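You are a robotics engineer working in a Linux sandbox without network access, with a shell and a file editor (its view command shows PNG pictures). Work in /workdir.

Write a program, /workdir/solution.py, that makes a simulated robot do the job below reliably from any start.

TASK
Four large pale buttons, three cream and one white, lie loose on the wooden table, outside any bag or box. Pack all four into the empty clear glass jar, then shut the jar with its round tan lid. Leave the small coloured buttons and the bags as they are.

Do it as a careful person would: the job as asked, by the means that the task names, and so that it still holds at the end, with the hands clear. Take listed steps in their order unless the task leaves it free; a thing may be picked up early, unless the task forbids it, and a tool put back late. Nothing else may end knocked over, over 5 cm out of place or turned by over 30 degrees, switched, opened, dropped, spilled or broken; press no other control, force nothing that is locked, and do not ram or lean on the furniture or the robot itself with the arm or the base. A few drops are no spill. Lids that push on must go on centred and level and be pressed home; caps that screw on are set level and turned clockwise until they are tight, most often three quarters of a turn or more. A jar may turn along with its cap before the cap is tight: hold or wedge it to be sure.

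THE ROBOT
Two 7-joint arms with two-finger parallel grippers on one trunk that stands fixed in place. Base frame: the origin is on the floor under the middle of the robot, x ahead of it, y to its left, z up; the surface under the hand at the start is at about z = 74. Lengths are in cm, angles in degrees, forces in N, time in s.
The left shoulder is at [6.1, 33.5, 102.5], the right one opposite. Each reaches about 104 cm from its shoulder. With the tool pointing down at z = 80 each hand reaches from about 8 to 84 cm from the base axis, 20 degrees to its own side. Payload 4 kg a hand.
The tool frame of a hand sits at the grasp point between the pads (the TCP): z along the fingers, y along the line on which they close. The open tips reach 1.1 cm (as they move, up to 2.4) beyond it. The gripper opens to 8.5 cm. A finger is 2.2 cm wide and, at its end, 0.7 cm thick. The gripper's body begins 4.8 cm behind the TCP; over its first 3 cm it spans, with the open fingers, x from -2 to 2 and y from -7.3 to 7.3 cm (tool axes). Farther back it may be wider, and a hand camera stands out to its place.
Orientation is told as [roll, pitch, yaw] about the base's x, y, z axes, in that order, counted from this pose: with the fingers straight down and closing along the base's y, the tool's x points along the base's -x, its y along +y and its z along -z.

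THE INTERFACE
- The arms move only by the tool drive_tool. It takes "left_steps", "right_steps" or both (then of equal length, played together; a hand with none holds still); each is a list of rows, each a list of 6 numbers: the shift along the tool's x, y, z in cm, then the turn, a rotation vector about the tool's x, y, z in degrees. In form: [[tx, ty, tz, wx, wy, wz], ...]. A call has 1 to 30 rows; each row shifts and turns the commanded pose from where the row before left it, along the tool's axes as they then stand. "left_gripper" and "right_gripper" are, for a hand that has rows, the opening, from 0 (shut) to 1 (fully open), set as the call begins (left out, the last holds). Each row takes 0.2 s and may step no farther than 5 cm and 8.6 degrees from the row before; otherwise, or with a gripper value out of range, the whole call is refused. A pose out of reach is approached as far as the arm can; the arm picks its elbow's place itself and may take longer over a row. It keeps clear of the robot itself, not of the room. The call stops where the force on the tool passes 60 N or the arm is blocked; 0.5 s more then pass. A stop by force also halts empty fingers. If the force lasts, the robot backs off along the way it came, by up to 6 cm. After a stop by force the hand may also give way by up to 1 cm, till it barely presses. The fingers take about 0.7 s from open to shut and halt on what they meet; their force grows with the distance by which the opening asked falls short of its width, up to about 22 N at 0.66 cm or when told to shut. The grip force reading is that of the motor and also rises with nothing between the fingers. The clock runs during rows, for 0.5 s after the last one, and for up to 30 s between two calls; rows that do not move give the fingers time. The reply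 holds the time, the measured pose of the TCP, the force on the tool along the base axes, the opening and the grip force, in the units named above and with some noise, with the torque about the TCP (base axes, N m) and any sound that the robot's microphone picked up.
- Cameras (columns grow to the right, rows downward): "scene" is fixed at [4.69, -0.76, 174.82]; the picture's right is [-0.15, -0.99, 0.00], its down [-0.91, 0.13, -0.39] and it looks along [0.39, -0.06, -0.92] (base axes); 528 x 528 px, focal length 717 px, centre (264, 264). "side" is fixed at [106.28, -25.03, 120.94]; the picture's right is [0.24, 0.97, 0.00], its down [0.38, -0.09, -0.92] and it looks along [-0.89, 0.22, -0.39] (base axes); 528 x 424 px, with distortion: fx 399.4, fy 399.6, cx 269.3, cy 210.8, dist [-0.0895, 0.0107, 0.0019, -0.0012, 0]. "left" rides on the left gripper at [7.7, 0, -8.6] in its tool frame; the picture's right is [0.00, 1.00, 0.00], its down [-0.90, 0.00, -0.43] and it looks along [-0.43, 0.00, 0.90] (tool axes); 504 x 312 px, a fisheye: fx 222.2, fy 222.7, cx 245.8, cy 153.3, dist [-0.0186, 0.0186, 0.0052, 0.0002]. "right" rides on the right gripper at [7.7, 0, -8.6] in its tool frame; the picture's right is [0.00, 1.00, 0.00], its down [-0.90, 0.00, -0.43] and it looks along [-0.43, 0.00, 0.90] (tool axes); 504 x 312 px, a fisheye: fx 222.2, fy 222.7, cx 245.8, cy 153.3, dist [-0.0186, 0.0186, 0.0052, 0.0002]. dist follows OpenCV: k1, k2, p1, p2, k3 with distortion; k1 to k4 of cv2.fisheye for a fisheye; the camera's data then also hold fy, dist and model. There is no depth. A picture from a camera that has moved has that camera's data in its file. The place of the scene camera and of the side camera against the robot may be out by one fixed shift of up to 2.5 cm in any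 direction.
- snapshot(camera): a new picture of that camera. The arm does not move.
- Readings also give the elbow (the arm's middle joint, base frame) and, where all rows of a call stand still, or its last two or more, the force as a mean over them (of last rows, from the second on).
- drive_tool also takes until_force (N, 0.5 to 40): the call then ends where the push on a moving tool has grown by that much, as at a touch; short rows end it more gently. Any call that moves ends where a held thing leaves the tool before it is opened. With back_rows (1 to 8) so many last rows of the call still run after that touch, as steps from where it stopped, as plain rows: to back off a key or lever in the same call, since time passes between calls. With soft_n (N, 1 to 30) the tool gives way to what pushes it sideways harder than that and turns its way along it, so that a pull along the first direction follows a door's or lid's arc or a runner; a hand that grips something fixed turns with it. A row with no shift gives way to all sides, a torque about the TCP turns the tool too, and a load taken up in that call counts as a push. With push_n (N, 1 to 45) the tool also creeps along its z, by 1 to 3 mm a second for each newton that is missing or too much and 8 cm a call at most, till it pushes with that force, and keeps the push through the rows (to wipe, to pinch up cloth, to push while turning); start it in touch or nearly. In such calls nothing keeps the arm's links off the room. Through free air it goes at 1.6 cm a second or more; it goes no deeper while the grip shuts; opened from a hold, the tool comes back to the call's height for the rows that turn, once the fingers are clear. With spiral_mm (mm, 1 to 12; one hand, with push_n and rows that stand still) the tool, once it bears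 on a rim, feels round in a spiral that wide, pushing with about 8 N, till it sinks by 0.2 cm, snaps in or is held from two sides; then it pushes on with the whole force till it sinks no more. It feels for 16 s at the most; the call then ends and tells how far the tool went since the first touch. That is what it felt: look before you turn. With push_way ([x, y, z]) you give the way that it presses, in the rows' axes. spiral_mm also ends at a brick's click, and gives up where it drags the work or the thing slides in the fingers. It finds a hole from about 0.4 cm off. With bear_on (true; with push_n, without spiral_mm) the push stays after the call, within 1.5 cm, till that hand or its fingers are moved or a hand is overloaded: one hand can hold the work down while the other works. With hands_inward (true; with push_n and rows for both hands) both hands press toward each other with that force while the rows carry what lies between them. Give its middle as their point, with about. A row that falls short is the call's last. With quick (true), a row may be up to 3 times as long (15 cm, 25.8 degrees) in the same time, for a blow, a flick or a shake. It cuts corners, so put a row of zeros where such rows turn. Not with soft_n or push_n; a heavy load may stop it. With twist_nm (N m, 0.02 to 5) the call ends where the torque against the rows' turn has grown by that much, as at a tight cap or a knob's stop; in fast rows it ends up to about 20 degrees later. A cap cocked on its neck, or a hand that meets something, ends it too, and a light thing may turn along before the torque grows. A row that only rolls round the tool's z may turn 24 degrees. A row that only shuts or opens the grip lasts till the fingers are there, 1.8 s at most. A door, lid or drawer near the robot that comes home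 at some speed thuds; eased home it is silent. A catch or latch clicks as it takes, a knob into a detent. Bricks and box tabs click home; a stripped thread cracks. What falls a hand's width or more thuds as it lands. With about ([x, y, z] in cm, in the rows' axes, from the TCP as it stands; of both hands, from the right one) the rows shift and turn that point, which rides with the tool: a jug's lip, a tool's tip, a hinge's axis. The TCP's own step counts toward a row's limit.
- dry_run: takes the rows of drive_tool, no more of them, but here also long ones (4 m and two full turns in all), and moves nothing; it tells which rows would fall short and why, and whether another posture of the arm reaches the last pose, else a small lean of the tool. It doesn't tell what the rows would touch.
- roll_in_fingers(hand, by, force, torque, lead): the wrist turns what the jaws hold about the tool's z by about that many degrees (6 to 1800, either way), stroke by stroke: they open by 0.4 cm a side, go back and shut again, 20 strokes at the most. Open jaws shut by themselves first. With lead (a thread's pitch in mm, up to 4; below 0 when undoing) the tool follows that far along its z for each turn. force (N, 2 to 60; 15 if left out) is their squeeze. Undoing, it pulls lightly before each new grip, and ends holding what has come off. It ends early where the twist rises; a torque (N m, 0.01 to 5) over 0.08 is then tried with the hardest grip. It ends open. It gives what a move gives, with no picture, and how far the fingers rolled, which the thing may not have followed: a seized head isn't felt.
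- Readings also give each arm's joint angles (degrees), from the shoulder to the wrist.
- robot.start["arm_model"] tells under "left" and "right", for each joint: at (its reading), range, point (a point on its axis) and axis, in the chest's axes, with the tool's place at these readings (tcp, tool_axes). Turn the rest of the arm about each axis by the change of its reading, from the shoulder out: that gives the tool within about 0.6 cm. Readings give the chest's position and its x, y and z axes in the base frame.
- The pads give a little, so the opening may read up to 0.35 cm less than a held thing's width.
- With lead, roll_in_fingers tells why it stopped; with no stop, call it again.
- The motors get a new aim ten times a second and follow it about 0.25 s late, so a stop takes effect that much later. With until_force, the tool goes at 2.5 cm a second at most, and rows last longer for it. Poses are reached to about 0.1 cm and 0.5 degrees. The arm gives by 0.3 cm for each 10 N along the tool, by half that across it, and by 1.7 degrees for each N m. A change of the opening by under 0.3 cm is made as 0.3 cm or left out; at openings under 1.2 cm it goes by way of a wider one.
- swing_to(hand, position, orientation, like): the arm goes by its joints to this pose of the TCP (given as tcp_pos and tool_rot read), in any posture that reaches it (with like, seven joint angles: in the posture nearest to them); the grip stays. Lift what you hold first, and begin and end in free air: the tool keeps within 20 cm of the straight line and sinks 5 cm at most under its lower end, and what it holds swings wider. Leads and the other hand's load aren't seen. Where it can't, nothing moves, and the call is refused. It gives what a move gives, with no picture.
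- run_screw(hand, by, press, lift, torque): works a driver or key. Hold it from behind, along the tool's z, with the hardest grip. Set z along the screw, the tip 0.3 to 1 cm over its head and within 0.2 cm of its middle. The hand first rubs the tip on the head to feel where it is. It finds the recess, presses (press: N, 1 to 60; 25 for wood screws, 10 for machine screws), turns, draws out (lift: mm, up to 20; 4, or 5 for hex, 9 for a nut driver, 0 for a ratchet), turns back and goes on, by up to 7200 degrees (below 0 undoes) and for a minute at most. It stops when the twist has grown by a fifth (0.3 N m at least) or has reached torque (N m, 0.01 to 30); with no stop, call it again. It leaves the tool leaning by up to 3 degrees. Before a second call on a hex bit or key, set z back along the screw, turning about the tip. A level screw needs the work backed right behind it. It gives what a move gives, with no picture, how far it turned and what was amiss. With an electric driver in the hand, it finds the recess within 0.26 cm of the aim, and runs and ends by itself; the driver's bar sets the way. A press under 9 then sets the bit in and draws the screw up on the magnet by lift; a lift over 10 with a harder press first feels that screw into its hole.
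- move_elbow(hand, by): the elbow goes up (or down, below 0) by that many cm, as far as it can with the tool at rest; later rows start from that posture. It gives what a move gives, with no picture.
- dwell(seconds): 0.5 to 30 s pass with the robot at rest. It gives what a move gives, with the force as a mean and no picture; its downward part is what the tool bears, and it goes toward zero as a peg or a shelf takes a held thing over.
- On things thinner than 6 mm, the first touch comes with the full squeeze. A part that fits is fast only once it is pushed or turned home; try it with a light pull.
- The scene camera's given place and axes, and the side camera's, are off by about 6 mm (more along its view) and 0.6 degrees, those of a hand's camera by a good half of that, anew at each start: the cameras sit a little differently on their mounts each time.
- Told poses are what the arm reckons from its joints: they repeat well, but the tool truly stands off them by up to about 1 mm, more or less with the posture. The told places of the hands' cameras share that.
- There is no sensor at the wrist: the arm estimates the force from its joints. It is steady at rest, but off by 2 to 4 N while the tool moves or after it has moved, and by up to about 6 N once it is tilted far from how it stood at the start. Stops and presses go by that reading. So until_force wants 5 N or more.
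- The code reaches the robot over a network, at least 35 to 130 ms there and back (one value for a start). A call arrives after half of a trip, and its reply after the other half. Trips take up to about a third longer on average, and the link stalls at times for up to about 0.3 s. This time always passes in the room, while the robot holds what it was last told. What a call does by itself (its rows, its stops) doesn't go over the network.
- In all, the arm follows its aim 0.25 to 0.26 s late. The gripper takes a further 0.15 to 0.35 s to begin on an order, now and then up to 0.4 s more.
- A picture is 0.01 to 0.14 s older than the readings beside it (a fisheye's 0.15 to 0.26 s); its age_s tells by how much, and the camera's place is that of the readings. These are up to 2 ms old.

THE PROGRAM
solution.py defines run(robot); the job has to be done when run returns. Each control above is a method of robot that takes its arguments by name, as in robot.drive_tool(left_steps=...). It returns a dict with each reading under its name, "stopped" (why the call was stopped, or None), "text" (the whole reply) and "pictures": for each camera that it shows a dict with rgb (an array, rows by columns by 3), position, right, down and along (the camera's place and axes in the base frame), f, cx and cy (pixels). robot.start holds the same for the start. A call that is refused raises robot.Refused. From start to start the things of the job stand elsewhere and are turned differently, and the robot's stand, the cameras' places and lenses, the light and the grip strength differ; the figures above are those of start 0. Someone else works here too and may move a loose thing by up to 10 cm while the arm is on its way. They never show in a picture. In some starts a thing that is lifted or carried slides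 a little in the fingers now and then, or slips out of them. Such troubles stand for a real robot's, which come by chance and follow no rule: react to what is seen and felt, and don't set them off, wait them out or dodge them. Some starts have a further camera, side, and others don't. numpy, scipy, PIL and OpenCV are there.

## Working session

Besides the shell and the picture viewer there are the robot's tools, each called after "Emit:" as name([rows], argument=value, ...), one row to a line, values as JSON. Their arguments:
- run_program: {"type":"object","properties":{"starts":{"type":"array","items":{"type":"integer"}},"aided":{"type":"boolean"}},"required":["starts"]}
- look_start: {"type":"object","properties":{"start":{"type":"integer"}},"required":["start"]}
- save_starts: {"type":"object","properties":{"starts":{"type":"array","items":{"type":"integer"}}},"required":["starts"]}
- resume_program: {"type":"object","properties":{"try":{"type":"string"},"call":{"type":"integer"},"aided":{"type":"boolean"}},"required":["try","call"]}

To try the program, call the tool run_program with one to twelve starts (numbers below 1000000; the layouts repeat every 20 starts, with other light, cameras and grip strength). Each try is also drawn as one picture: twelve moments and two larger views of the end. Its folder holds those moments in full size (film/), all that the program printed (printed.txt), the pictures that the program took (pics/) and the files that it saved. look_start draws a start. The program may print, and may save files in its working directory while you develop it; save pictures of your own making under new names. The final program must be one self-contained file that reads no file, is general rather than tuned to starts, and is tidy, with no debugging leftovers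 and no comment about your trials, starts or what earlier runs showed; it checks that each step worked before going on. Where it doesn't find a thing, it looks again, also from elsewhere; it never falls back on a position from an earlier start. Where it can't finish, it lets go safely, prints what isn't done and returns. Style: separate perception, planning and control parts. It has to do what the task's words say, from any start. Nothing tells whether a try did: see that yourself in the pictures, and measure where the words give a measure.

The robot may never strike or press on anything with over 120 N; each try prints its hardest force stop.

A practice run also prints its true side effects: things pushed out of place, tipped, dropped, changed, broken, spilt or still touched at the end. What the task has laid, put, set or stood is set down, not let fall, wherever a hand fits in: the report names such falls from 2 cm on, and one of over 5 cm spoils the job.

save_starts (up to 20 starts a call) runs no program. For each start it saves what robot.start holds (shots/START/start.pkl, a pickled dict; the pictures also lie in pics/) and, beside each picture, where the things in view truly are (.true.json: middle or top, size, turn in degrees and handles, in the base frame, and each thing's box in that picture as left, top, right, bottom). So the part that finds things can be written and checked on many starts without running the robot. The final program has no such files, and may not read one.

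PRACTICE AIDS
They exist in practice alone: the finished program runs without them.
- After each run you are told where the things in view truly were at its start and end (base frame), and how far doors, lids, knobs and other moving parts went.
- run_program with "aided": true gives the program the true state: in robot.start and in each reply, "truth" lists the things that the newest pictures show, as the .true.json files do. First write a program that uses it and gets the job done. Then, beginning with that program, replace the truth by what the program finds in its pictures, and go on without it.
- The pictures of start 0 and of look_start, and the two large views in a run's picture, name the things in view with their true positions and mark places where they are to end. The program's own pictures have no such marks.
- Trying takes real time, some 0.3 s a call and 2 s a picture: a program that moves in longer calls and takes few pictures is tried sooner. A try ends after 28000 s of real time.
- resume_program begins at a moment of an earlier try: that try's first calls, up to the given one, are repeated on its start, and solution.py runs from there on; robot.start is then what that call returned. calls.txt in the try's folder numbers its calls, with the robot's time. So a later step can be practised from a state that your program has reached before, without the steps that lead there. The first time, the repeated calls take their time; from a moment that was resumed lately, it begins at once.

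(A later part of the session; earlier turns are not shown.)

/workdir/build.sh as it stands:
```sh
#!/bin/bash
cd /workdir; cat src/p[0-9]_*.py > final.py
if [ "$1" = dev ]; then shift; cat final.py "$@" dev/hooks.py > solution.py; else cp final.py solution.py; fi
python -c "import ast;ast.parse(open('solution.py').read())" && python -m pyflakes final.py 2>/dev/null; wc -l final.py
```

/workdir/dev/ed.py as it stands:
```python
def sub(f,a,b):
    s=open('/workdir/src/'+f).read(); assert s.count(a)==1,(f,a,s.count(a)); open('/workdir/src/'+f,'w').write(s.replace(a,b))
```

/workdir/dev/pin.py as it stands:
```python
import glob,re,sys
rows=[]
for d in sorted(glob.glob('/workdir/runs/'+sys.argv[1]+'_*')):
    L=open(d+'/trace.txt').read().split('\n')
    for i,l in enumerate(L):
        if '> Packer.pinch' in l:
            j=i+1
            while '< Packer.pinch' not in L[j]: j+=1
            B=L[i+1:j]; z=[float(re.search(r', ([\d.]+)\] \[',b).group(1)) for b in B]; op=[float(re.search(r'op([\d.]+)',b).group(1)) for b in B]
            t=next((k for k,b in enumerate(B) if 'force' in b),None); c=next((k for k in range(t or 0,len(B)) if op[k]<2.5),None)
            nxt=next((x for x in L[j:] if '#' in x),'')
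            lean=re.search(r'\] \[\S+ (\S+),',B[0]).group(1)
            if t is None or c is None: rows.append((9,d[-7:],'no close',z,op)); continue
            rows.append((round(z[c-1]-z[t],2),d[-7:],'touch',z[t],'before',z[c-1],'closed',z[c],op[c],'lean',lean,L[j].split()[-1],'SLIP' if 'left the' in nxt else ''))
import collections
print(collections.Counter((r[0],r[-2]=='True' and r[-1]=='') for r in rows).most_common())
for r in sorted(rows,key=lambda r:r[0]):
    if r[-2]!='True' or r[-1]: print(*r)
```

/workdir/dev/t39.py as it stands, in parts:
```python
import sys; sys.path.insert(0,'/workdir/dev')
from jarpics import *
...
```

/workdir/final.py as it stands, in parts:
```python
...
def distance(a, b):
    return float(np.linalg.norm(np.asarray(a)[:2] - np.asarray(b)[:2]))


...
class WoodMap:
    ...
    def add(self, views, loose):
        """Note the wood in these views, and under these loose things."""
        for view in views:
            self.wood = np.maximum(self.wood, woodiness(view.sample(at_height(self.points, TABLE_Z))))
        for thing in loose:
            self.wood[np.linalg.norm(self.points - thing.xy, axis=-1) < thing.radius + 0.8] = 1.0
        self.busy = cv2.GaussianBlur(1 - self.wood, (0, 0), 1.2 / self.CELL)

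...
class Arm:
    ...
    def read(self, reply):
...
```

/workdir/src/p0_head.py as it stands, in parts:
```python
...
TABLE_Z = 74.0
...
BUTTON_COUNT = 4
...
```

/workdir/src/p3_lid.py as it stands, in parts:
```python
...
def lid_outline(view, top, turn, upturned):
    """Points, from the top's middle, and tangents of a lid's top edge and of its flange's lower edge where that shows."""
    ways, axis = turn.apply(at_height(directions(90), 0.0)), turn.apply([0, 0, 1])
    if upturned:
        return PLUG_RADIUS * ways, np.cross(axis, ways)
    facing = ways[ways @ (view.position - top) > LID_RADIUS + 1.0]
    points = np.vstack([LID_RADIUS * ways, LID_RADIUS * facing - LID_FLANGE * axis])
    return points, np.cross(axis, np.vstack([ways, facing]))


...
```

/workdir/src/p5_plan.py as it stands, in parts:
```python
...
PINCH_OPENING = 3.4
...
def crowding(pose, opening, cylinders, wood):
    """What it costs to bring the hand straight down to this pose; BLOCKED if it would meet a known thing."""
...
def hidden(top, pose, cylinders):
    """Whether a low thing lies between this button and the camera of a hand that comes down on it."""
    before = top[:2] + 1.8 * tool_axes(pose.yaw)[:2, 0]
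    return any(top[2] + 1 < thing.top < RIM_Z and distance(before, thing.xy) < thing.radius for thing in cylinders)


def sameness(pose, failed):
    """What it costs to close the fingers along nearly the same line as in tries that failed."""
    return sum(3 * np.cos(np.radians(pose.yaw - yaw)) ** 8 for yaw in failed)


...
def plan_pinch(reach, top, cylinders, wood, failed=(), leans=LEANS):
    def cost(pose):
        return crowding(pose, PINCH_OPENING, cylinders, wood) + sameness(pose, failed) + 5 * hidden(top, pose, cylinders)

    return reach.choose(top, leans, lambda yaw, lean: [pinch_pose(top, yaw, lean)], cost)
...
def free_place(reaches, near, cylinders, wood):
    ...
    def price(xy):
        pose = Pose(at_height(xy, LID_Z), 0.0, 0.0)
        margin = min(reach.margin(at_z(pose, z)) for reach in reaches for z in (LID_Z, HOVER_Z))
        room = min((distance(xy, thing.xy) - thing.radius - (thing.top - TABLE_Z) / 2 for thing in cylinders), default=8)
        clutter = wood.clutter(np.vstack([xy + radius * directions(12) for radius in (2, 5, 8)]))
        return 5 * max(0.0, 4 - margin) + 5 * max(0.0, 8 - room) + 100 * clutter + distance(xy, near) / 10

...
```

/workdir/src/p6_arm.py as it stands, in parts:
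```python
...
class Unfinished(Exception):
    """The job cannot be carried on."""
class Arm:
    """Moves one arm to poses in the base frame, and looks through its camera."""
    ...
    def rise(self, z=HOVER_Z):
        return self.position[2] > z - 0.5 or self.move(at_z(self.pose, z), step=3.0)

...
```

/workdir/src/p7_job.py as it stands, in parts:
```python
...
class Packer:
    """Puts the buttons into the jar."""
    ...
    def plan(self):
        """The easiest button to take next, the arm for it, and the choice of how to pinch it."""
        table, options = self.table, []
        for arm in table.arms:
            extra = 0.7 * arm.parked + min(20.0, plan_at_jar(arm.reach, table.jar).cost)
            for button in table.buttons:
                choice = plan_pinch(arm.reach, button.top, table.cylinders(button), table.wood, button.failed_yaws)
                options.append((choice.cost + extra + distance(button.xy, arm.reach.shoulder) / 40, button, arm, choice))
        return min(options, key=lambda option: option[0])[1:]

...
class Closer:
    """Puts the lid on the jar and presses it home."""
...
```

Emit:
run_program(starts=[32,40,51,52,53,54,55,56,57,58,59,60], aided=true)

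```text
start 32: the program ran to its end; ended at 333 s after 196 calls; force stops 0; side effects: none; picture: runs/025_start32/film.png
truly, at the start (base frame, cm): large button middle [64.7, -12.0, 74.2], turned -85.0 degrees; glass storage jar middle [41.7, -11.6, 80.6], turned -67.0 degrees; large button middle [44.4, -32.8, 74.2], turned 132.0 degrees; large button middle [48.7, -1.7, 74.2], turned -120.0 degrees; large button middle [36.9, 34.5, 74.2], turned -151.0 degrees; lid middle [45.0, -23.0, 75.0], turned 90.0 degrees
truly, at the end (base frame, cm): large button middle [41.7, -9.7, 74.6], turned 112.0 degrees; glass storage jar middle [41.7, -11.5, 80.6], turned -66.0 degrees; large button middle [41.3, -11.9, 75.0], turned 134.0 degrees; large button middle [41.9, -11.9, 74.6], turned -134.0 degrees; large button middle [42.4, -9.0, 75.0], turned 66.0 degrees; sack of offcuts middle [71.0, 52.8, 85.4], turned 90.0 degrees; large button middle [35.9, 71.3, 75.3], turned 136.0 degrees; large button middle [36.3, 71.1, 75.0], turned 123.0 degrees; large button middle [36.6, 70.6, 74.6], turned 163.0 degrees; button middle [38.1, 72.0, 74.9], turned 93.0 degrees; large button middle [33.6, 70.6, 75.0], turned 143.0 degrees; large button middle [33.5, 70.4, 74.6], turned 130.0 degrees; large button middle [30.1, 69.6, 74.6], turned 104.0 degrees; large button middle [36.4, 73.9, 75.3], turned 134.0 degrees; button middle [29.9, 70.2, 74.9], turned 120.0 degrees; button middle [34.1, 72.5, 74.6], turned 176.0 degrees
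A button slipped out of the fingers.
A button slipped out of the fingers.
A button slipped out of the fingers.
The buttons are in the jar and its lid is pressed home.

start 40: the program ran to its end; ended at 207 s after 119 calls; force stops 0; side effects: none; picture: runs/025_start40/film.png
truly, at the start (base frame, cm): large button middle [58.7, -20.2, 74.2], turned 89.0 degrees; glass storage jar middle [24.8, 4.7, 80.6], turned 65.0 degrees; large button middle [27.1, -3.9, 74.2], turned -175.0 degrees; large button middle [48.0, 8.8, 74.2], turned -97.0 degrees; large button middle [39.1, -3.9, 74.2], turned -153.0 degrees; lid middle [40.0, -23.0, 75.0], turned 90.0 degrees; bag of safety pins middle [60.6, 10.5, 74.7], turned 90.0 degrees; bag of white labels middle [62.9, 11.2, 75.1], turned 90.0 degrees
truly, at the end (base frame, cm): large button middle [24.7, 7.4, 74.6], turned -106.0 degrees; glass storage jar middle [24.8, 4.7, 80.6], turned 65.0 degrees; large button middle [25.5, 2.3, 74.8], turned 176.0 degrees; large button middle [25.7, 5.0, 74.6], turned 141.0 degrees; large button middle [24.1, 3.2, 74.6], turned 125.0 degrees; sack of offcuts middle [66.0, 52.8, 85.4], turned 90.0 degrees; button middle [29.8, 68.7, 74.9], turned 164.0 degrees; large button middle [31.0, 71.3, 75.3], turned 136.0 degrees; large button middle [31.6, 70.6, 74.6], turned 163.0 degrees; large button middle [31.3, 71.1, 75.0], turned 123.0 degrees; button middle [33.1, 72.0, 74.9], turned 93.0 degrees; large button middle [28.6, 70.5, 75.0], turned 143.0 degrees; large button middle [28.5, 70.4, 74.6], turned 130.0 degrees; large button middle [31.4, 73.9, 75.3], turned 134.0 degrees; large button middle [31.3, 73.6, 74.6], turned 163.0 degrees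; button middle [33.1, 74.6, 74.6], turned 163.0 degrees
A button slipped out of the fingers.
The buttons are in the jar and its lid is pressed home.

start 51: the program ran to its end; ended at 215 s after 124 calls; force stops 0; side effects: none; picture: runs/025_start51/film.png
truly, at the start (base frame, cm): large button middle [59.9, -21.0, 74.2], turned 137.0 degrees; glass storage jar middle [35.3, 8.1, 80.6], turned -130.0 degrees; large button middle [33.5, -8.4, 74.2], turned -172.0 degrees; large button middle [47.4, -5.9, 74.2], turned 72.0 degrees; large button middle [27.0, 15.5, 74.2], turned -43.0 degrees
truly, at the end (base frame, cm): large button middle [35.2, 8.3, 75.0], turned 161.0 degrees; glass storage jar middle [35.3, 8.1, 80.6], turned -130.0 degrees; large button middle [35.2, 8.7, 74.6], turned 168.0 degrees; large button middle [35.1, 6.4, 74.6], turned -77.0 degrees; large button middle [35.4, 5.5, 75.0], turned 39.0 degrees; sack of offcuts middle [71.0, 52.8, 85.4], turned 90.0 degrees; large button middle [35.9, 71.3, 75.3], turned 136.0 degrees; button middle [38.1, 72.0, 74.9], turned 93.0 degrees; large button middle [33.6, 70.6, 75.0], turned 143.0 degrees; large button middle [36.4, 73.9, 75.3], turned 134.0 degrees; large button middle [34.1, 73.5, 74.9], turned 161.0 degrees; button middle [38.1, 74.6, 74.6], turned 163.0 degrees; large button middle [32.1, 73.5, 75.3], turned 153.0 degrees; large button middle [30.8, 72.0, 74.6], turned 157.0 degrees; large button middle [34.3, 74.9, 75.3], turned 133.0 degrees; large button middle [31.9, 73.9, 74.9], turned 114.0 degrees
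The buttons are in the jar and its lid is pressed home.

start 52: the program ran to its end; ended at 214 s after 131 calls; force stops 0; side effects: none; picture: runs/025_start52/film.png
truly, at the start (base frame, cm): large button middle [64.7, -12.0, 74.2], turned -85.0 degrees; glass storage jar middle [41.7, -11.6, 80.6], turned -67.0 degrees; large button middle [44.4, -32.8, 74.2], turned 132.0 degrees; large button middle [48.7, -1.7, 74.2], turned -120.0 degrees; large button middle [36.9, 34.5, 74.2], turned -151.0 degrees; lid middle [45.0, -23.0, 75.0], turned 90.0 degrees; bag of safety pins middle [65.6, 10.6, 74.7], turned 90.0 degrees; bag of white labels middle [67.9, 11.3, 75.1], turned 90.0 degrees; bag of black cord ends middle [71.5, 2.1, 74.7], turned 90.0 degrees
truly, at the end (base frame, cm): large button middle [41.6, -11.4, 75.3], turned -71.0 degrees; glass storage jar middle [41.7, -11.6, 80.6], turned -67.0 degrees; large button middle [42.7, -10.6, 74.6], turned 159.0 degrees; large button middle [41.2, -11.3, 75.0], turned -160.0 degrees; large button middle [40.7, -12.5, 74.6], turned 80.0 degrees; sack of offcuts middle [71.0, 52.8, 85.4], turned 90.0 degrees; sorting tray middle [34.0, 74.5, 75.2], turned 90.0 degrees; lid middle [41.7, -11.6, 87.4], turned 86.0 degrees
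The buttons are in the jar and its lid is pressed home.

start 53: the program ran to its end; ended at 217 s after 122 calls; force stops 0; side effects: none; picture: runs/025_start53/film.png
truly, at the start (base frame, cm): large button middle [53.8, -19.4, 74.2], turned 153.0 degrees; glass storage jar middle [28.8, -20.8, 80.6], turned -144.0 degrees; large button middle [27.5, 13.4, 74.2], turned 8.0 degrees; large button middle [42.2, 2.9, 74.2], turned 147.0 degrees; large button middle [40.3, 30.6, 74.2], turned -67.0 degrees; lid middle [40.0, -18.0, 75.0], turned 90.0 degrees
truly, at the end (base frame, cm): large button middle [28.3, -21.5, 74.6], turned 161.0 degrees; glass storage jar middle [28.8, -20.8, 80.6], turned -144.0 degrees; large button middle [28.4, -21.2, 75.0], turned 11.0 degrees; large button middle [26.5, -19.6, 74.6], turned 28.0 degrees; large button middle [28.8, -18.2, 74.6], turned 63.0 degrees; sack of offcuts middle [66.0, 57.8, 85.4], turned 90.0 degrees; lid middle [28.8, -20.8, 87.5], turned 93.0 degrees
The buttons are in the jar and its lid is pressed home.

start 54: the program ran to its end; ended at 231 s after 131 calls; force stops 0; side effects: none; picture: runs/025_start54/film.png
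truly, at the start (base frame, cm): large button middle [75.3, -26.5, 74.2], turned -120.0 degrees; glass storage jar middle [61.9, 4.7, 80.6], turned 67.0 degrees; large button middle [51.8, 9.3, 74.2], turned -174.0 degrees; large button middle [40.2, 16.3, 74.2], turned 94.0 degrees; large button middle [40.0, 31.0, 74.2], turned -126.0 degrees; lid middle [55.0, -23.0, 75.0], turned 90.0 degrees
truly, at the end (base frame, cm): large button middle [63.2, 4.1, 75.0], turned -124.0 degrees; glass storage jar middle [61.9, 4.7, 80.6], turned 67.0 degrees; large button middle [61.0, 4.0, 74.8], turned -79.0 degrees; large button middle [63.7, 3.6, 74.6], turned -71.0 degrees; large button middle [62.0, 5.2, 74.6], turned -137.0 degrees; large button middle [45.9, 71.4, 75.3], turned 136.0 degrees; button middle [48.1, 72.0, 74.9], turned 93.0 degrees; large button middle [46.4, 73.9, 75.3], turned 134.0 degrees; sorting tray middle [44.0, 74.5, 75.2], turned 90.0 degrees; button middle [48.1, 74.6, 74.6], turned 163.0 degrees; button middle [48.1, 76.7, 74.6], turned 162.0 degrees; large button middle [47.8, 78.0, 75.0], turned 128.0 degrees
The buttons are in the jar and its lid is pressed home.

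start 55: the program ran to its end; ended at 217 s after 134 calls; force stops 0; side effects: none; picture: runs/025_start55/film.png
truly, at the start (base frame, cm): large button middle [52.9, -16.1, 74.2], turned -43.0 degrees; glass storage jar middle [41.5, 18.8, 80.6], turned -165.0 degrees; large button middle [48.8, -15.6, 74.2], turned 40.0 degrees; large button middle [50.3, 28.9, 74.2], turned -154.0 degrees; large button middle [31.0, 16.7, 74.2], turned 12.0 degrees; bag of safety pins middle [60.6, 20.5, 74.7], turned 90.0 degrees; bag of white labels middle [62.9, 21.2, 75.1], turned 90.0 degrees; lid middle [40.0, -13.0, 75.0], turned 90.0 degrees; bag of olive buttons middle [68.2, 27.1, 74.7], turned 90.0 degrees; bag of slate buttons middle [69.2, 23.7, 75.0], turned 90.0 degrees; bag of brass rings middle [69.3, 18.7, 74.8], turned 90.0 degrees; bag of black cord ends middle [66.5, 12.1, 74.7], turned 90.0 degrees; bag of trouser hooks middle [70.4, 15.6, 75.0], turned 90.0 degrees; bag of steel rings middle [74.3, 20.5, 74.9], turned 90.0 degrees
truly, at the end (base frame, cm): large button middle [44.5, 10.9, 74.6], turned -42.0 degrees; glass storage jar middle [44.9, 12.2, 80.6], turned -169.0 degrees; large button middle [45.0, 13.0, 74.6], turned -95.0 degrees; large button middle [44.7, 12.3, 75.3], turned -164.0 degrees; large button middle [44.8, 12.3, 75.0], turned 13.0 degrees; sack of offcuts middle [66.0, 62.8, 85.4], turned 90.0 degrees; lid middle [44.9, 12.2, 87.4], turned 85.0 degrees
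The buttons are in the jar and its lid is pressed home.

start 56: the program ran to its end; ended at 253 s after 151 calls; force stops 0; side effects: none; picture: runs/025_start56/film.png
truly, at the start (base frame, cm): large button middle [66.4, -30.2, 74.2], turned -147.0 degrees; glass storage jar middle [38.0, 1.1, 80.6], turned 125.0 degrees; large button middle [52.7, -19.8, 74.2], turned 77.0 degrees; large button middle [41.7, 15.7, 74.2], turned -117.0 degrees; large button middle [48.3, 33.1, 74.2], turned -154.0 degrees; bag of safety pins middle [60.6, 10.6, 74.7], turned 90.0 degrees; bag of white labels middle [62.9, 11.3, 75.1], turned 90.0 degrees; lid middle [40.0, -23.0, 75.0], turned 90.0 degrees; bag of olive buttons middle [68.2, 17.2, 74.7], turned 90.0 degrees
truly, at the end (base frame, cm): large button middle [40.4, 0.3, 74.6], turned -71.0 degrees; glass storage jar middle [38.0, 1.1, 80.6], turned 125.0 degrees; large button middle [38.3, 1.5, 74.6], turned 73.0 degrees; large button middle [36.2, 0.2, 74.6], turned -93.0 degrees; large button middle [37.7, -0.7, 74.8], turned -80.0 degrees; sack of offcuts middle [66.0, 52.8, 85.4], turned 90.0 degrees; large button middle [30.9, 71.3, 75.3], turned 136.0 degrees; large button middle [31.6, 70.6, 74.6], turned 163.0 degrees; large button middle [31.3, 71.1, 75.0], turned 123.0 degrees; button middle [33.1, 72.0, 74.9], turned 93.0 degrees; large button middle [28.6, 70.6, 75.0], turned 143.0 degrees; large button middle [28.5, 70.4, 74.6], turned 130.0 degrees; large button middle [31.4, 73.9, 75.3], turned 134.0 degrees; large button middle [31.3, 73.6, 74.6], turned 163.0 degrees; button middle [33.1, 74.6, 74.6], turned 163.0 degrees; button middle [29.1, 72.5, 74.6], turned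 176.0 degrees
A button slipped out of the fingers.
The buttons are in the jar and its lid is pressed home.

start 57: the program ran to its end; ended at 241 s after 138 calls; force stops 0; side effects: none; picture: runs/025_start57/film.png
truly, at the start (base frame, cm): large button middle [75.0, -34.9, 74.2], turned 140.0 degrees; glass storage jar middle [57.6, 8.7, 80.6], turned 60.0 degrees; large button middle [32.3, -34.5, 74.2], turned 134.0 degrees; large button middle [48.5, 0.1, 74.2], turned -69.0 degrees; large button middle [33.7, 24.4, 74.2], turned -86.0 degrees; lid middle [50.0, -28.0, 75.0], turned 90.0 degrees; bag of safety pins middle [70.6, 5.6, 74.7], turned 90.0 degrees; bag of white labels middle [72.9, 6.3, 75.1], turned 90.0 degrees
truly, at the end (base frame, cm): large button middle [57.9, 8.8, 75.0], turned 127.0 degrees; glass storage jar middle [57.6, 8.7, 80.6], turned 60.0 degrees; large button middle [56.0, 7.1, 74.6], turned 173.0 degrees; large button middle [57.5, 9.1, 74.6], turned -53.0 degrees; large button middle [56.9, 11.1, 74.6], turned 121.0 degrees; sack of offcuts middle [76.0, 47.8, 85.4], turned 90.0 degrees
The lid slipped out of the fingers.
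The buttons are in the jar and its lid is pressed home.

start 58: the program ran to its end; ended at 204 s after 127 calls; force stops 0; side effects: none; picture: runs/025_start58/film.png
truly, at the start (base frame, cm): large button middle [61.6, -15.7, 74.2], turned -101.0 degrees; glass storage jar middle [39.8, -7.5, 80.6], turned 158.0 degrees; large button middle [54.5, -15.1, 74.2], turned 146.0 degrees; large button middle [45.4, 26.6, 74.2], turned -93.0 degrees; large button middle [55.9, 7.3, 74.2], turned -37.0 degrees; lid middle [45.0, -23.0, 75.0], turned 90.0 degrees; bag of safety pins middle [65.6, 10.5, 74.7], turned 90.0 degrees; bag of white labels middle [67.9, 11.2, 75.1], turned 90.0 degrees
truly, at the end (base frame, cm): large button middle [40.2, -5.5, 74.6], turned -7.0 degrees; glass storage jar middle [39.8, -7.5, 80.6], turned 158.0 degrees; large button middle [39.8, -7.6, 74.6], turned 165.0 degrees; large button middle [39.7, -8.1, 75.0], turned -76.0 degrees; large button middle [39.8, -5.6, 75.0], turned -36.0 degrees; sack of offcuts middle [71.0, 52.8, 85.4], turned 90.0 degrees; large button middle [36.0, 71.3, 75.3], turned 136.0 degrees; sorting tray middle [34.0, 74.5, 75.2], turned 90.0 degrees
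The buttons are in the jar and its lid is pressed home.

start 59: the program ran to its end; ended at 219 s after 127 calls; force stops 0; side effects: none; picture: runs/025_start59/film.png
truly, at the start (base frame, cm): large button middle [62.4, -25.0, 74.2], turned 27.0 degrees; glass storage jar middle [41.1, 0.9, 80.6], turned 132.0 degrees; large button middle [55.0, -15.3, 74.2], turned 100.0 degrees; large button middle [57.9, 27.7, 74.2], turned 41.0 degrees; large button middle [36.0, 29.4, 74.2], turned 129.0 degrees; lid middle [45.0, -18.0, 75.0], turned 90.0 degrees; bag of safety pins middle [65.6, 15.6, 74.7], turned 90.0 degrees; bag of white labels middle [67.9, 16.3, 75.1], turned 90.0 degrees
truly, at the end (base frame, cm): large button middle [40.7, -1.5, 74.6], turned -66.0 degrees; glass storage jar middle [41.1, 0.9, 80.6], turned 132.0 degrees; large button middle [41.2, 1.1, 74.6], turned 98.0 degrees; large button middle [39.9, 3.2, 74.6], turned 56.0 degrees; large button middle [41.0, 0.8, 75.0], turned 119.0 degrees; sack of offcuts middle [71.0, 57.8, 85.4], turned 90.0 degrees
The buttons are in the jar and its lid is pressed home.

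start 60: the program ran to its end; ended at 196 s after 119 calls; force stops 0; side effects: none; picture: runs/025_start60/film.png
truly, at the start (base frame, cm): large button middle [58.7, -20.2, 74.2], turned 89.0 degrees; glass storage jar middle [24.8, 4.7, 80.6], turned 65.0 degrees; large button middle [27.1, -3.9, 74.2], turned -175.0 degrees; large button middle [48.0, 8.8, 74.2], turned -97.0 degrees; large button middle [39.1, -3.9, 74.2], turned -152.0 degrees; lid middle [40.0, -23.0, 75.0], turned 90.0 degrees; bag of safety pins middle [60.6, 10.6, 74.7], turned 90.0 degrees; bag of white labels middle [62.9, 11.3, 75.1], turned 90.0 degrees; bag of olive buttons middle [68.2, 17.2, 74.7], turned 90.0 degrees; bag of black cord ends middle [66.5, 2.1, 74.7], turned 90.0 degrees; bag of brass rings middle [69.3, 8.7, 74.8], turned 90.0 degrees; bag of slate buttons middle [69.2, 13.8, 75.0], turned 90.0 degrees; bag of trouser hooks middle [70.4, 5.6, 75.0], turned 90.0 degrees
truly, at the end (base frame, cm): large button middle [25.9, 4.2, 74.8], turned 100.0 degrees; glass storage jar middle [24.7, 4.7, 80.6], turned 65.0 degrees; large button middle [22.6, 5.6, 74.6], turned -167.0 degrees; large button middle [26.9, 3.4, 74.9], turned -106.0 degrees; large button middle [24.5, 4.9, 74.6], turned -164.0 degrees; sack of offcuts middle [66.0, 52.8, 85.4], turned 90.0 degrees; large button middle [30.9, 71.3, 75.3], turned 136.0 degrees; large button middle [31.6, 70.6, 74.6], turned 163.0 degrees; large button middle [31.3, 71.1, 75.0], turned 123.0 degrees; button middle [33.1, 72.0, 74.9], turned 93.0 degrees; large button middle [28.6, 70.6, 75.0], turned 143.0 degrees; large button middle [28.5, 70.4, 74.6], turned 130.0 degrees; large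 button middle [31.4, 73.9, 75.3], turned 134.0 degrees; large button middle [31.3, 73.6, 74.6], turned 163.0 degrees; button middle [33.1, 74.6, 74.6], turned 163.0 degrees; button middle [29.1, 72.5, 74.6], turned 176.0 degrees
The buttons are in the jar and its lid is pressed home.
```

```bash
cd /workdir; python3 dev/sum.py 025 | cut -c1-330; for d in runs/025_*; do echo -n "$(basename $d | cut -c10-):$(grep -c snap $d/trace.txt) "; done; echo; grep -n "pic .* g\[" runs/025_start55/trace.txt | sed -e 's/l\[[0-9.]*, [-0-9.]*, 7[45]\.[2-9]\] *//g' | awk '{k=$5$6; if(k!=p) print; p=k}'; python3 dev/pin.py 025 | cut -c1-200
```

```text
025_start32 | 21:jar_shows=False 33:SLIP[44.33,-32.74,85.2] 46:SLIP[40.63,16.92,92.74] 46:visit_jar=None 84:survey0 110:SLIP[44.44,-1.46,92.68] 110:visit_jar=None 132:survey0 196:swing | n 1 2 2 1 0 | a 3.65 7.63 9.33 12.23
025_start40 | 69:SLIP[24.65,4.83,87.24] | n 1 2 3 3 | a 4.15 8.23 21.48
025_start51 | 124:swing | n 1 2 2 2 | a 4.10 8.16 8.58 10.52
025_start52 | 20:jar_shows=False | n 1 2 0 0 | a 3.69 7.95 9.99 9.73
025_start53 |  | n 1 2 2 3 | a 3.52 6.96 7.90 12.41
025_start54 | 11:swing | n 1 1 2 1 | a 4.05 7.52 11.69 12.15
025_start55 | 19:fit_rim=None | n 1 2 0 0 | a 3.78 7.24 8.00 8.29
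025_start56 | 88:SLIP[43.55,11.5,92.75] 88:visit_jar=None 89:survey0 | n 1 2 3 3 4 | a 4.12 7.20 12.05 15.70
025_start57 | 109:SLIP[56.01,-10.78,92.68] 109:visit_jar=None | n 1 2 3 3 | a 3.54 6.95 11.32 12.42
025_start58 | 20:jar_shows=False | n 1 2 1 1 | a 3.83 7.43 8.12 9.70
025_start59 | 20:jar_shows=False 62:swing | n 1 2 1 3 | a 4.00 7.62 8.35 11.94
025_start60 |  | n 1 1 1 2 | a 3.67 5.28 9.12 13.73
32:1 40:1 51:1 52:1 53:1 54:1 55:1 56:1 57:1 58:1 59:1 60:1 
7:  pic 0 g[41.5, 18.8, 80.6] l[40.0, -13.0, 75.0]
24:  pic 6 g[44.9, 12.2, 80.6] 
107:      pic 18 l[50.0, 9.2, 90.4] g[44.9, 12.2, 80.6] l[40.0, -13.0, 75.0]
113:    pic 19 l[44.8, 12.2, 83.6] g[44.9, 12.2, 80.6] l[40.0, -13.0, 75.0]
121:        pic 20 g[44.9, 12.2, 80.6] l[40.0, -13.0, 75.0]
[((0.1, True), 18), ((0.12, True), 7), ((0.11, True), 6), ((0.13, True), 5), ((0.09, True), 4), ((0.15, True), 4), ((0.16, True), 4), ((0.08, True), 2), ((0.12, False), 1), ((0.07, True), 1)]
0.12 start32 touch 76.3 before 76.42 closed 76.44 2.03 lean 0.0 True SLIP
```

```bash
cd /workdir; ./build.sh; awk 'length>120{print FILENAME":"FNR": "length}' src/p*.py; python3 - <<'E'
import ast,re,collections
s=open('/workdir/final.py').read(); t=ast.parse(s)
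names=set()
for n in ast.walk(t):
    if isinstance(n,(ast.FunctionDef,ast.ClassDef)): names.add(n.name)
    if isinstance(n,ast.Assign):
        for x in n.targets:
            for y in ast.walk(x):
                if isinstance(y,ast.Name): names.add(y.id)
                if isinstance(y,ast.Attribute): names.add(y.attr)
    if isinstance(n,ast.arg): names.add(n.arg)
print([n for n in names if len(re.findall(r'\b'+n+r'\b',s))<2])
for f in ast.walk(t):
    if isinstance(f,ast.FunctionDef):
        used={x.id for x in ast.walk(f) if isinstance(x,ast.Name) and isinstance(x.ctx,ast.Load)}
        un=[a.arg for a in f.args.args if a.arg not in used and a.arg!='self']+[x.id for x in ast.walk(f) if isinstance(x,ast.Name) and isinstance(x.ctx,ast.Store) and x.id not in used and x.id!='_']
        if un: print(f.name,un)
print([f.name for f in ast.walk(t) if isinstance(f,ast.FunctionDef) and not ast.get_docstring(f)])
E
grep -n "open(\|pickle\|truth\|start [0-9]\|trial\|TODO" final.py; grep -n "#" final.py
```

```text
1446 final.py
src/p3_lid.py:7: 122
src/p5_plan.py:157: 121
src/p5_plan.py:222: 121
src/p7_job.py:228: 121
[]
['directions', 'grid', 'lattice', 'at_height', 'distance', 'square', 'near_any', 'tool_axes', 'turned', 'at_z', 'raised', 'finger_points', 'plan_pinch', 'release_pose', 'jar_grip_pose', 'plan_lid_grip', 'run', '__init__', 'pixel_size', '__init__', 'ring', '__init__', 'view', 'hue', '__init__', 'was_bare', '__init__', 'margin', 'survey', 'park', 'cost', 'price', 'price', '__init__', 'read', 'pose', 'upright', 'holding', 'picture', 'look', 'rise', 'grip', '__init__', 'xy', 'worth', '__init__', 'make_room', 'cylinders', 'outside_jar', 'note_jar', 'note_lid', 'note_buttons', 'free_place', '__init__', 'run', 'set_down', '__init__', 'run', 'set_down', 'lid_is_down',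 'could_be']
33:# ---------------------------------------------------------------- perception
36:Edge = namedtuple('Edge', 'weights least')  # what the inside has more of in red, green and blue; least contrast
311:    rim_only = flank > 2.3  # from nearly overhead, the rim is all of the silhouette
491:# ------------------------------------------------------------------ planning
493:Pose = namedtuple('Pose', 'position yaw lean')  # lean: the tool's turn about the line on which the fingers close
497:HOVER_Z = RIM_Z + 5.6  # the hand and what it holds pass over the jar
500:PINCH_CLEARANCE = 0.14  # the fingertips sink by about half of this as they close
502:RELEASE_DEPTH = 3.6  # of the fingertips under the rim; any deeper, the knuckles would meet it
503:UPTURNED_DEPTH = 0.55  # how much deeper the fingers go to reach the flange of an upturned lid
504:OVERLOOKED = np.array([6.0, 0.0, 5.6])  # where, in the tool's axes, the hand camera sees a rim best
507:SURVEYS = (((30, 15, 25), (45, 15, 25), (60, 15, 25)),  # x, distance to the arm's side, yaw from the bearing
717:# ------------------------------------------------------------------- control
720:FREE_STEP, CARRY_STEP = 4.0, 1.5  # per row: a loaded hand goes gently
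721:BUTTON_WIDTHS, LID_WIDTHS = (0.15, 2.45), (7.4, 8.25)  # what the opening reads when the thing is held
722:USUAL_POSTURE = np.array([-62.0, 40.0, -65.0, 75.0, 35.0, 85.0, 130.0])  # elbow up and out, wrist unwound
941:        self.marks, self.lookalikes = [], []  # pale spots and discs that the first survey passed over
1191:            arm.grip(PINCH_OPENING)  # the button has tipped up, so something may be caught with it
1410:        arm.move(raised(arm.pose, -1.7), step=0.1)  # the arm's give turns this into a little over 50 N
```

```bash
cd /workdir; python3 - <<'E'
import sys; sys.path.insert(0,'/workdir/dev')
from ed import sub
sub('p3_lid.py','''"""Points, from the top's middle, and tangents of a lid's top edge and of its flange's lower edge where that shows."""''','''"""Points, from the top's middle, and tangents of a lid's top edge and of what shows of its flange's lower edge."""''')
sub('p5_plan.py','''        return crowding(pose, PINCH_OPENING, cylinders, wood) + sameness(pose, failed) + 5 * hidden(top, pose, cylinders)
''','''        return (crowding(pose, PINCH_OPENING, cylinders, wood) + sameness(pose, failed)
                + 5 * hidden(top, pose, cylinders))
''')
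sub('p5_plan.py','''        room = min((distance(xy, thing.xy) - thing.radius - (thing.top - TABLE_Z) / 2 for thing in cylinders), default=8)
''','''        room = min([8.0] + [distance(xy, thing.xy) - thing.radius - (thing.top - TABLE_Z) / 2 for thing in cylinders])
''')
sub('p5_plan.py','5 * max(0.0, 8 - room)','5 * (8.0 - room)')
sub('p7_job.py','''                options.append((choice.cost + extra + distance(button.xy, arm.reach.shoulder) / 40, button, arm, choice))
''','''                cost = choice.cost + extra + distance(button.xy, arm.reach.shoulder) / 40
                options.append((cost, button, arm, choice))
''')
E
cat > dev/giveup.py <<'E'

# ---- development only: rare paths
_prun, _pdel, _cdel, _read = Packer.run, Packer.deliver, Closer.deliver, Arm.read
_mode = [None]
def _prun2(self):
    global BUTTON_COUNT
    x = self.table.jar[0]; _mode[0] = m = 'deaf' if x < 30 else 'five' if x < 43 else 'button' if x < 50 else 'lid'
    print('mode', m)
    if m == 'five': BUTTON_COUNT = 5
    if m in ('five', 'button'): return _prun(self)
    self.table.packed = 4; self.table.buttons = []
def _pdel2(self, arm):
    if _mode[0] == 'button': arm.rise(); raise Unfinished('made up')
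    return _pdel(self, arm)
def _cdel2(self, arm):
    if _mode[0] == 'lid': arm.rise(); raise Unfinished('made up')
    return _cdel(self, arm)
def _read2(self, reply):
    _read(self, reply)
    if _mode[0] == 'deaf': self.snapped = False
Packer.run, Packer.deliver, Closer.deliver, Arm.read = _prun2, _pdel2, _cdel2, _read2
E
./build.sh dev dev/giveup.py;  awk 'length>120{print FILENAME":"FNR": "length}' src/p*.py
```

```text
1448 final.py
```

Emit:
run_program(starts=[60,56,59,49,54], aided=true)

```text
start 60: the program ran to its end; ended at 91 s after 50 calls; force stops 1, the hardest at 63 N; side effects: none; picture: runs/026_start60/film.png
truly, at the start (base frame, cm): large button middle [58.7, -20.2, 74.2], turned 89.0 degrees; glass storage jar middle [24.8, 4.7, 80.6], turned 65.0 degrees; large button middle [27.1, -3.9, 74.2], turned -175.0 degrees; large button middle [48.0, 8.8, 74.2], turned -97.0 degrees; large button middle [39.1, -3.9, 74.2], turned -152.0 degrees; lid middle [40.0, -23.0, 75.0], turned 90.0 degrees; bag of safety pins middle [60.6, 10.6, 74.7], turned 90.0 degrees; bag of white labels middle [62.9, 11.3, 75.1], turned 90.0 degrees; bag of olive buttons middle [68.2, 17.2, 74.7], turned 90.0 degrees; bag of black cord ends middle [66.5, 2.1, 74.7], turned 90.0 degrees; bag of brass rings middle [69.3, 8.7, 74.8], turned 90.0 degrees; bag of slate buttons middle [69.2, 13.8, 75.0], turned 90.0 degrees; bag of trouser hooks middle [70.4, 5.6, 75.0], turned 90.0 degrees
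truly, at the end (base frame, cm): large button middle [58.7, -20.2, 74.2], turned 89.0 degrees; glass storage jar middle [24.8, 4.7, 80.6], turned 65.0 degrees; large button middle [27.1, -3.9, 74.2], turned -175.0 degrees; large button middle [48.0, 8.8, 74.2], turned -97.0 degrees; large button middle [39.1, -3.9, 74.2], turned -152.0 degrees; sack of offcuts middle [66.0, 52.8, 85.4], turned 90.0 degrees; large button middle [30.9, 71.3, 75.3], turned 136.0 degrees; large button middle [31.6, 70.6, 74.6], turned 163.0 degrees; large button middle [31.3, 71.1, 75.0], turned 123.0 degrees; button middle [33.1, 72.0, 74.9], turned 93.0 degrees; large button middle [28.6, 70.6, 75.0], turned 143.0 degrees; large button middle [28.5, 70.4, 74.6], turned 130.0 degrees; large button middle [31.4, 73.9, 75.3], turned 134.0 degrees; large button middle [31.3, 73.6, 74.6], turned 163.0 degrees; button middle [33.1, 74.6, 74.6], turned 163.0 degrees; button middle [29.1, 72.5, 74.6], turned 176.0 degrees
mode deaf
The buttons are in the jar and its lid is pressed home.

start 56: the program ran to its end; ended at 318 s after 199 calls; force stops 0; side effects: none; picture: runs/026_start56/film.png
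truly, at the start (base frame, cm): large button middle [66.4, -30.2, 74.2], turned -147.0 degrees; glass storage jar middle [38.0, 1.1, 80.6], turned 125.0 degrees; large button middle [52.7, -19.8, 74.2], turned 77.0 degrees; large button middle [41.7, 15.7, 74.2], turned -117.0 degrees; large button middle [48.3, 33.1, 74.2], turned -154.0 degrees; bag of safety pins middle [60.6, 10.6, 74.7], turned 90.0 degrees; bag of white labels middle [62.9, 11.3, 75.1], turned 90.0 degrees; lid middle [40.0, -23.0, 75.0], turned 90.0 degrees; bag of olive buttons middle [68.2, 17.2, 74.7], turned 90.0 degrees
truly, at the end (base frame, cm): large button middle [36.5, 0.9, 74.8], turned 176.0 degrees; glass storage jar middle [38.0, 1.1, 80.6], turned 125.0 degrees; large button middle [38.1, 1.1, 74.6], turned 67.0 degrees; large button middle [37.1, -1.2, 74.6], turned 133.0 degrees; large button middle [39.4, 1.4, 74.9], turned -60.0 degrees; sack of offcuts middle [66.0, 52.8, 85.4], turned 90.0 degrees; large button middle [30.9, 71.3, 75.3], turned 136.0 degrees; large button middle [31.6, 70.6, 74.6], turned 163.0 degrees; large button middle [31.3, 71.1, 75.0], turned 123.0 degrees; button middle [33.1, 72.0, 74.9], turned 93.0 degrees; large button middle [28.6, 70.6, 75.0], turned 143.0 degrees; large button middle [28.5, 70.4, 74.6], turned 130.0 degrees; large button middle [31.4, 73.9, 75.3], turned 134.0 degrees; lid middle [40.0, -23.0, 75.0], turned 90.0 degrees; large button middle [31.3, 73.6, 74.6], turned 163.0 degrees; button middle [33.1, 74.6, 74.6], turned 163.0 degrees
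mode five
A button slipped out of the fingers.
A button slipped out of the fingers.
Not done: only 4 of the 5 buttons are in the jar, and it is left open.

start 59: the program ran to its end; ended at 265 s after 166 calls; force stops 0; side effects: none; picture: runs/026_start59/film.png
truly, at the start (base frame, cm): large button middle [62.4, -25.0, 74.2], turned 27.0 degrees; glass storage jar middle [41.1, 0.9, 80.6], turned 132.0 degrees; large button middle [55.0, -15.3, 74.2], turned 100.0 degrees; large button middle [57.9, 27.7, 74.2], turned 41.0 degrees; large button middle [36.0, 29.4, 74.2], turned 129.0 degrees; lid middle [45.0, -18.0, 75.0], turned 90.0 degrees; bag of safety pins middle [65.6, 15.6, 74.7], turned 90.0 degrees; bag of white labels middle [67.9, 16.3, 75.1], turned 90.0 degrees
truly, at the end (base frame, cm): large button middle [41.0, 1.1, 74.6], turned 35.0 degrees; glass storage jar middle [41.1, 0.9, 80.6], turned 132.0 degrees; large button middle [40.7, -1.5, 74.6], turned -114.0 degrees; large button middle [41.9, 0.1, 74.9], turned 43.0 degrees; large button middle [39.4, 2.7, 74.6], turned 134.0 degrees; sack of offcuts middle [71.0, 57.8, 85.4], turned 90.0 degrees; large button middle [35.9, 76.3, 75.3], turned 136.0 degrees; large button middle [36.6, 75.6, 74.6], turned 163.0 degrees; large button middle [36.3, 76.1, 75.0], turned 123.0 degrees; large button middle [33.6, 75.6, 75.0], turned 143.0 degrees; button middle [38.1, 77.0, 74.9], turned 93.0 degrees; button middle [29.9, 75.2, 74.9], turned 120.0 degrees; large button middle [36.4, 78.9, 75.3], turned 134.0 degrees; button middle [34.1, 77.5, 74.6], turned 176.0 degrees; large button middle [36.3, 78.6, 74.6], turned 163.0 degrees; large button middle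 [34.1, 78.5, 74.9], turned 161.0 degrees
mode five
Not done: only 4 of the 5 buttons are in the jar, and it is left open.

start 49: the program ran to its end; ended at 76 s after 37 calls; force stops 0; side effects: none; picture: runs/026_start49/film.png
truly, at the start (base frame, cm): large button middle [58.9, -4.2, 74.2], turned 92.0 degrees; glass storage jar middle [47.4, 3.9, 80.6], turned -71.0 degrees; large button middle [51.3, -11.7, 74.2], turned 43.0 degrees; large button middle [40.8, 34.2, 74.2], turned -71.0 degrees; large button middle [30.2, 36.8, 74.2], turned 20.0 degrees; lid middle [40.0, -13.0, 75.0], turned 90.0 degrees
truly, at the end (base frame, cm): large button middle [58.9, -4.2, 74.2], turned 92.0 degrees; glass storage jar middle [47.4, 3.9, 80.6], turned -71.0 degrees; large button middle [54.1, -14.1, 74.2], turned 40.0 degrees; large button middle [40.8, 34.2, 74.2], turned -71.0 degrees; large button middle [30.2, 36.8, 74.2], turned 20.0 degrees; sack of offcuts middle [66.0, 62.8, 85.4], turned 90.0 degrees
mode button
Not done: made up.

start 54: the program ran to its end; ended at 68 s after 35 calls; force stops 0; side effects: none; picture: runs/026_start54/film.png
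truly, at the start (base frame, cm): large button middle [75.3, -26.5, 74.2], turned -120.0 degrees; glass storage jar middle [61.9, 4.7, 80.6], turned 67.0 degrees; large button middle [51.8, 9.3, 74.2], turned -174.0 degrees; large button middle [40.2, 16.3, 74.2], turned 94.0 degrees; large button middle [40.0, 31.0, 74.2], turned -126.0 degrees; lid middle [55.0, -23.0, 75.0], turned 90.0 degrees
truly, at the end (base frame, cm): large button middle [75.3, -26.5, 74.2], turned -120.0 degrees; glass storage jar middle [61.9, 4.7, 80.6], turned 67.0 degrees; large button middle [51.8, 9.3, 74.2], turned -174.0 degrees; large button middle [40.2, 16.3, 74.2], turned 94.0 degrees; large button middle [40.0, 31.0, 74.2], turned -126.0 degrees; large button middle [43.6, 70.6, 75.0], turned 143.0 degrees; button middle [39.9, 70.2, 74.9], turned 120.0 degrees; large button middle [45.9, 71.4, 75.3], turned 136.0 degrees; large button middle [46.3, 71.1, 75.0], turned 123.0 degrees; large button middle [46.6, 70.6, 74.6], turned 163.0 degrees; button middle [48.1, 72.0, 74.9], turned 93.0 degrees; large button middle [40.8, 72.0, 74.6], turned 157.0 degrees; large button middle [42.1, 73.5, 75.3], turned 153.0 degrees; large button middle [46.4, 73.9, 75.3], turned 134.0 degrees; large button middle [44.1, 73.5, 74.9], turned 161.0 degrees; large button middle [44.3, 74.9, 75.3], turned 133.0 degrees
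mode lid
Not done: made up.
```

```bash
cd /workdir; python3 - <<'E'
import sys; sys.path.insert(0,'/workdir/dev')
from ed import sub
sub('p7_job.py',"# the arm's give turns this into a little over 50 N","# the arm's give turns this into a last push of 50 to 60 N")
E
./build.sh; cmp final.py solution.py && md5sum solution.py; tail -32 solution.py
```

```text
1448 final.py
6d624721d71e7a2911cac78e077d5463  solution.py
        arm.move(raised(pose, 1.6), step=1.5)
        return arm.feel_down(pose.position[2] - 0.8, step=0.2) and arm.position[2] < pose.position[2] + leeway


def find_things(table):
    """Survey the table until the jar is found, and make sure of it from above."""
    for level in range(len(SURVEYS)):
        table.survey(level)
        if table.jar is not None:
            table.check_jar()
            return
    raise Unfinished('the jar was not found')


def run(robot):
    arms = [Arm(robot, side) for side in ('left', 'right')]
    table = Table(arms)
    packer, closer = Packer(table), Closer(table)
    try:
        for arm in arms:
            arm.park()
        find_things(table)
        packer.run()
        closer.run()
        print('The buttons are in the jar and its lid is pressed home.')
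    except (Unfinished, robot.Refused) as trouble:
        print(f'Not done: {trouble}.')
    for arm in sorted(arms, key=lambda arm: arm.parked):
        with suppress(robot.Refused):
            if arm.holding:
                (closer if arm.opening > LID_WIDTHS[0] else packer).set_down(arm)
            arm.park()
```

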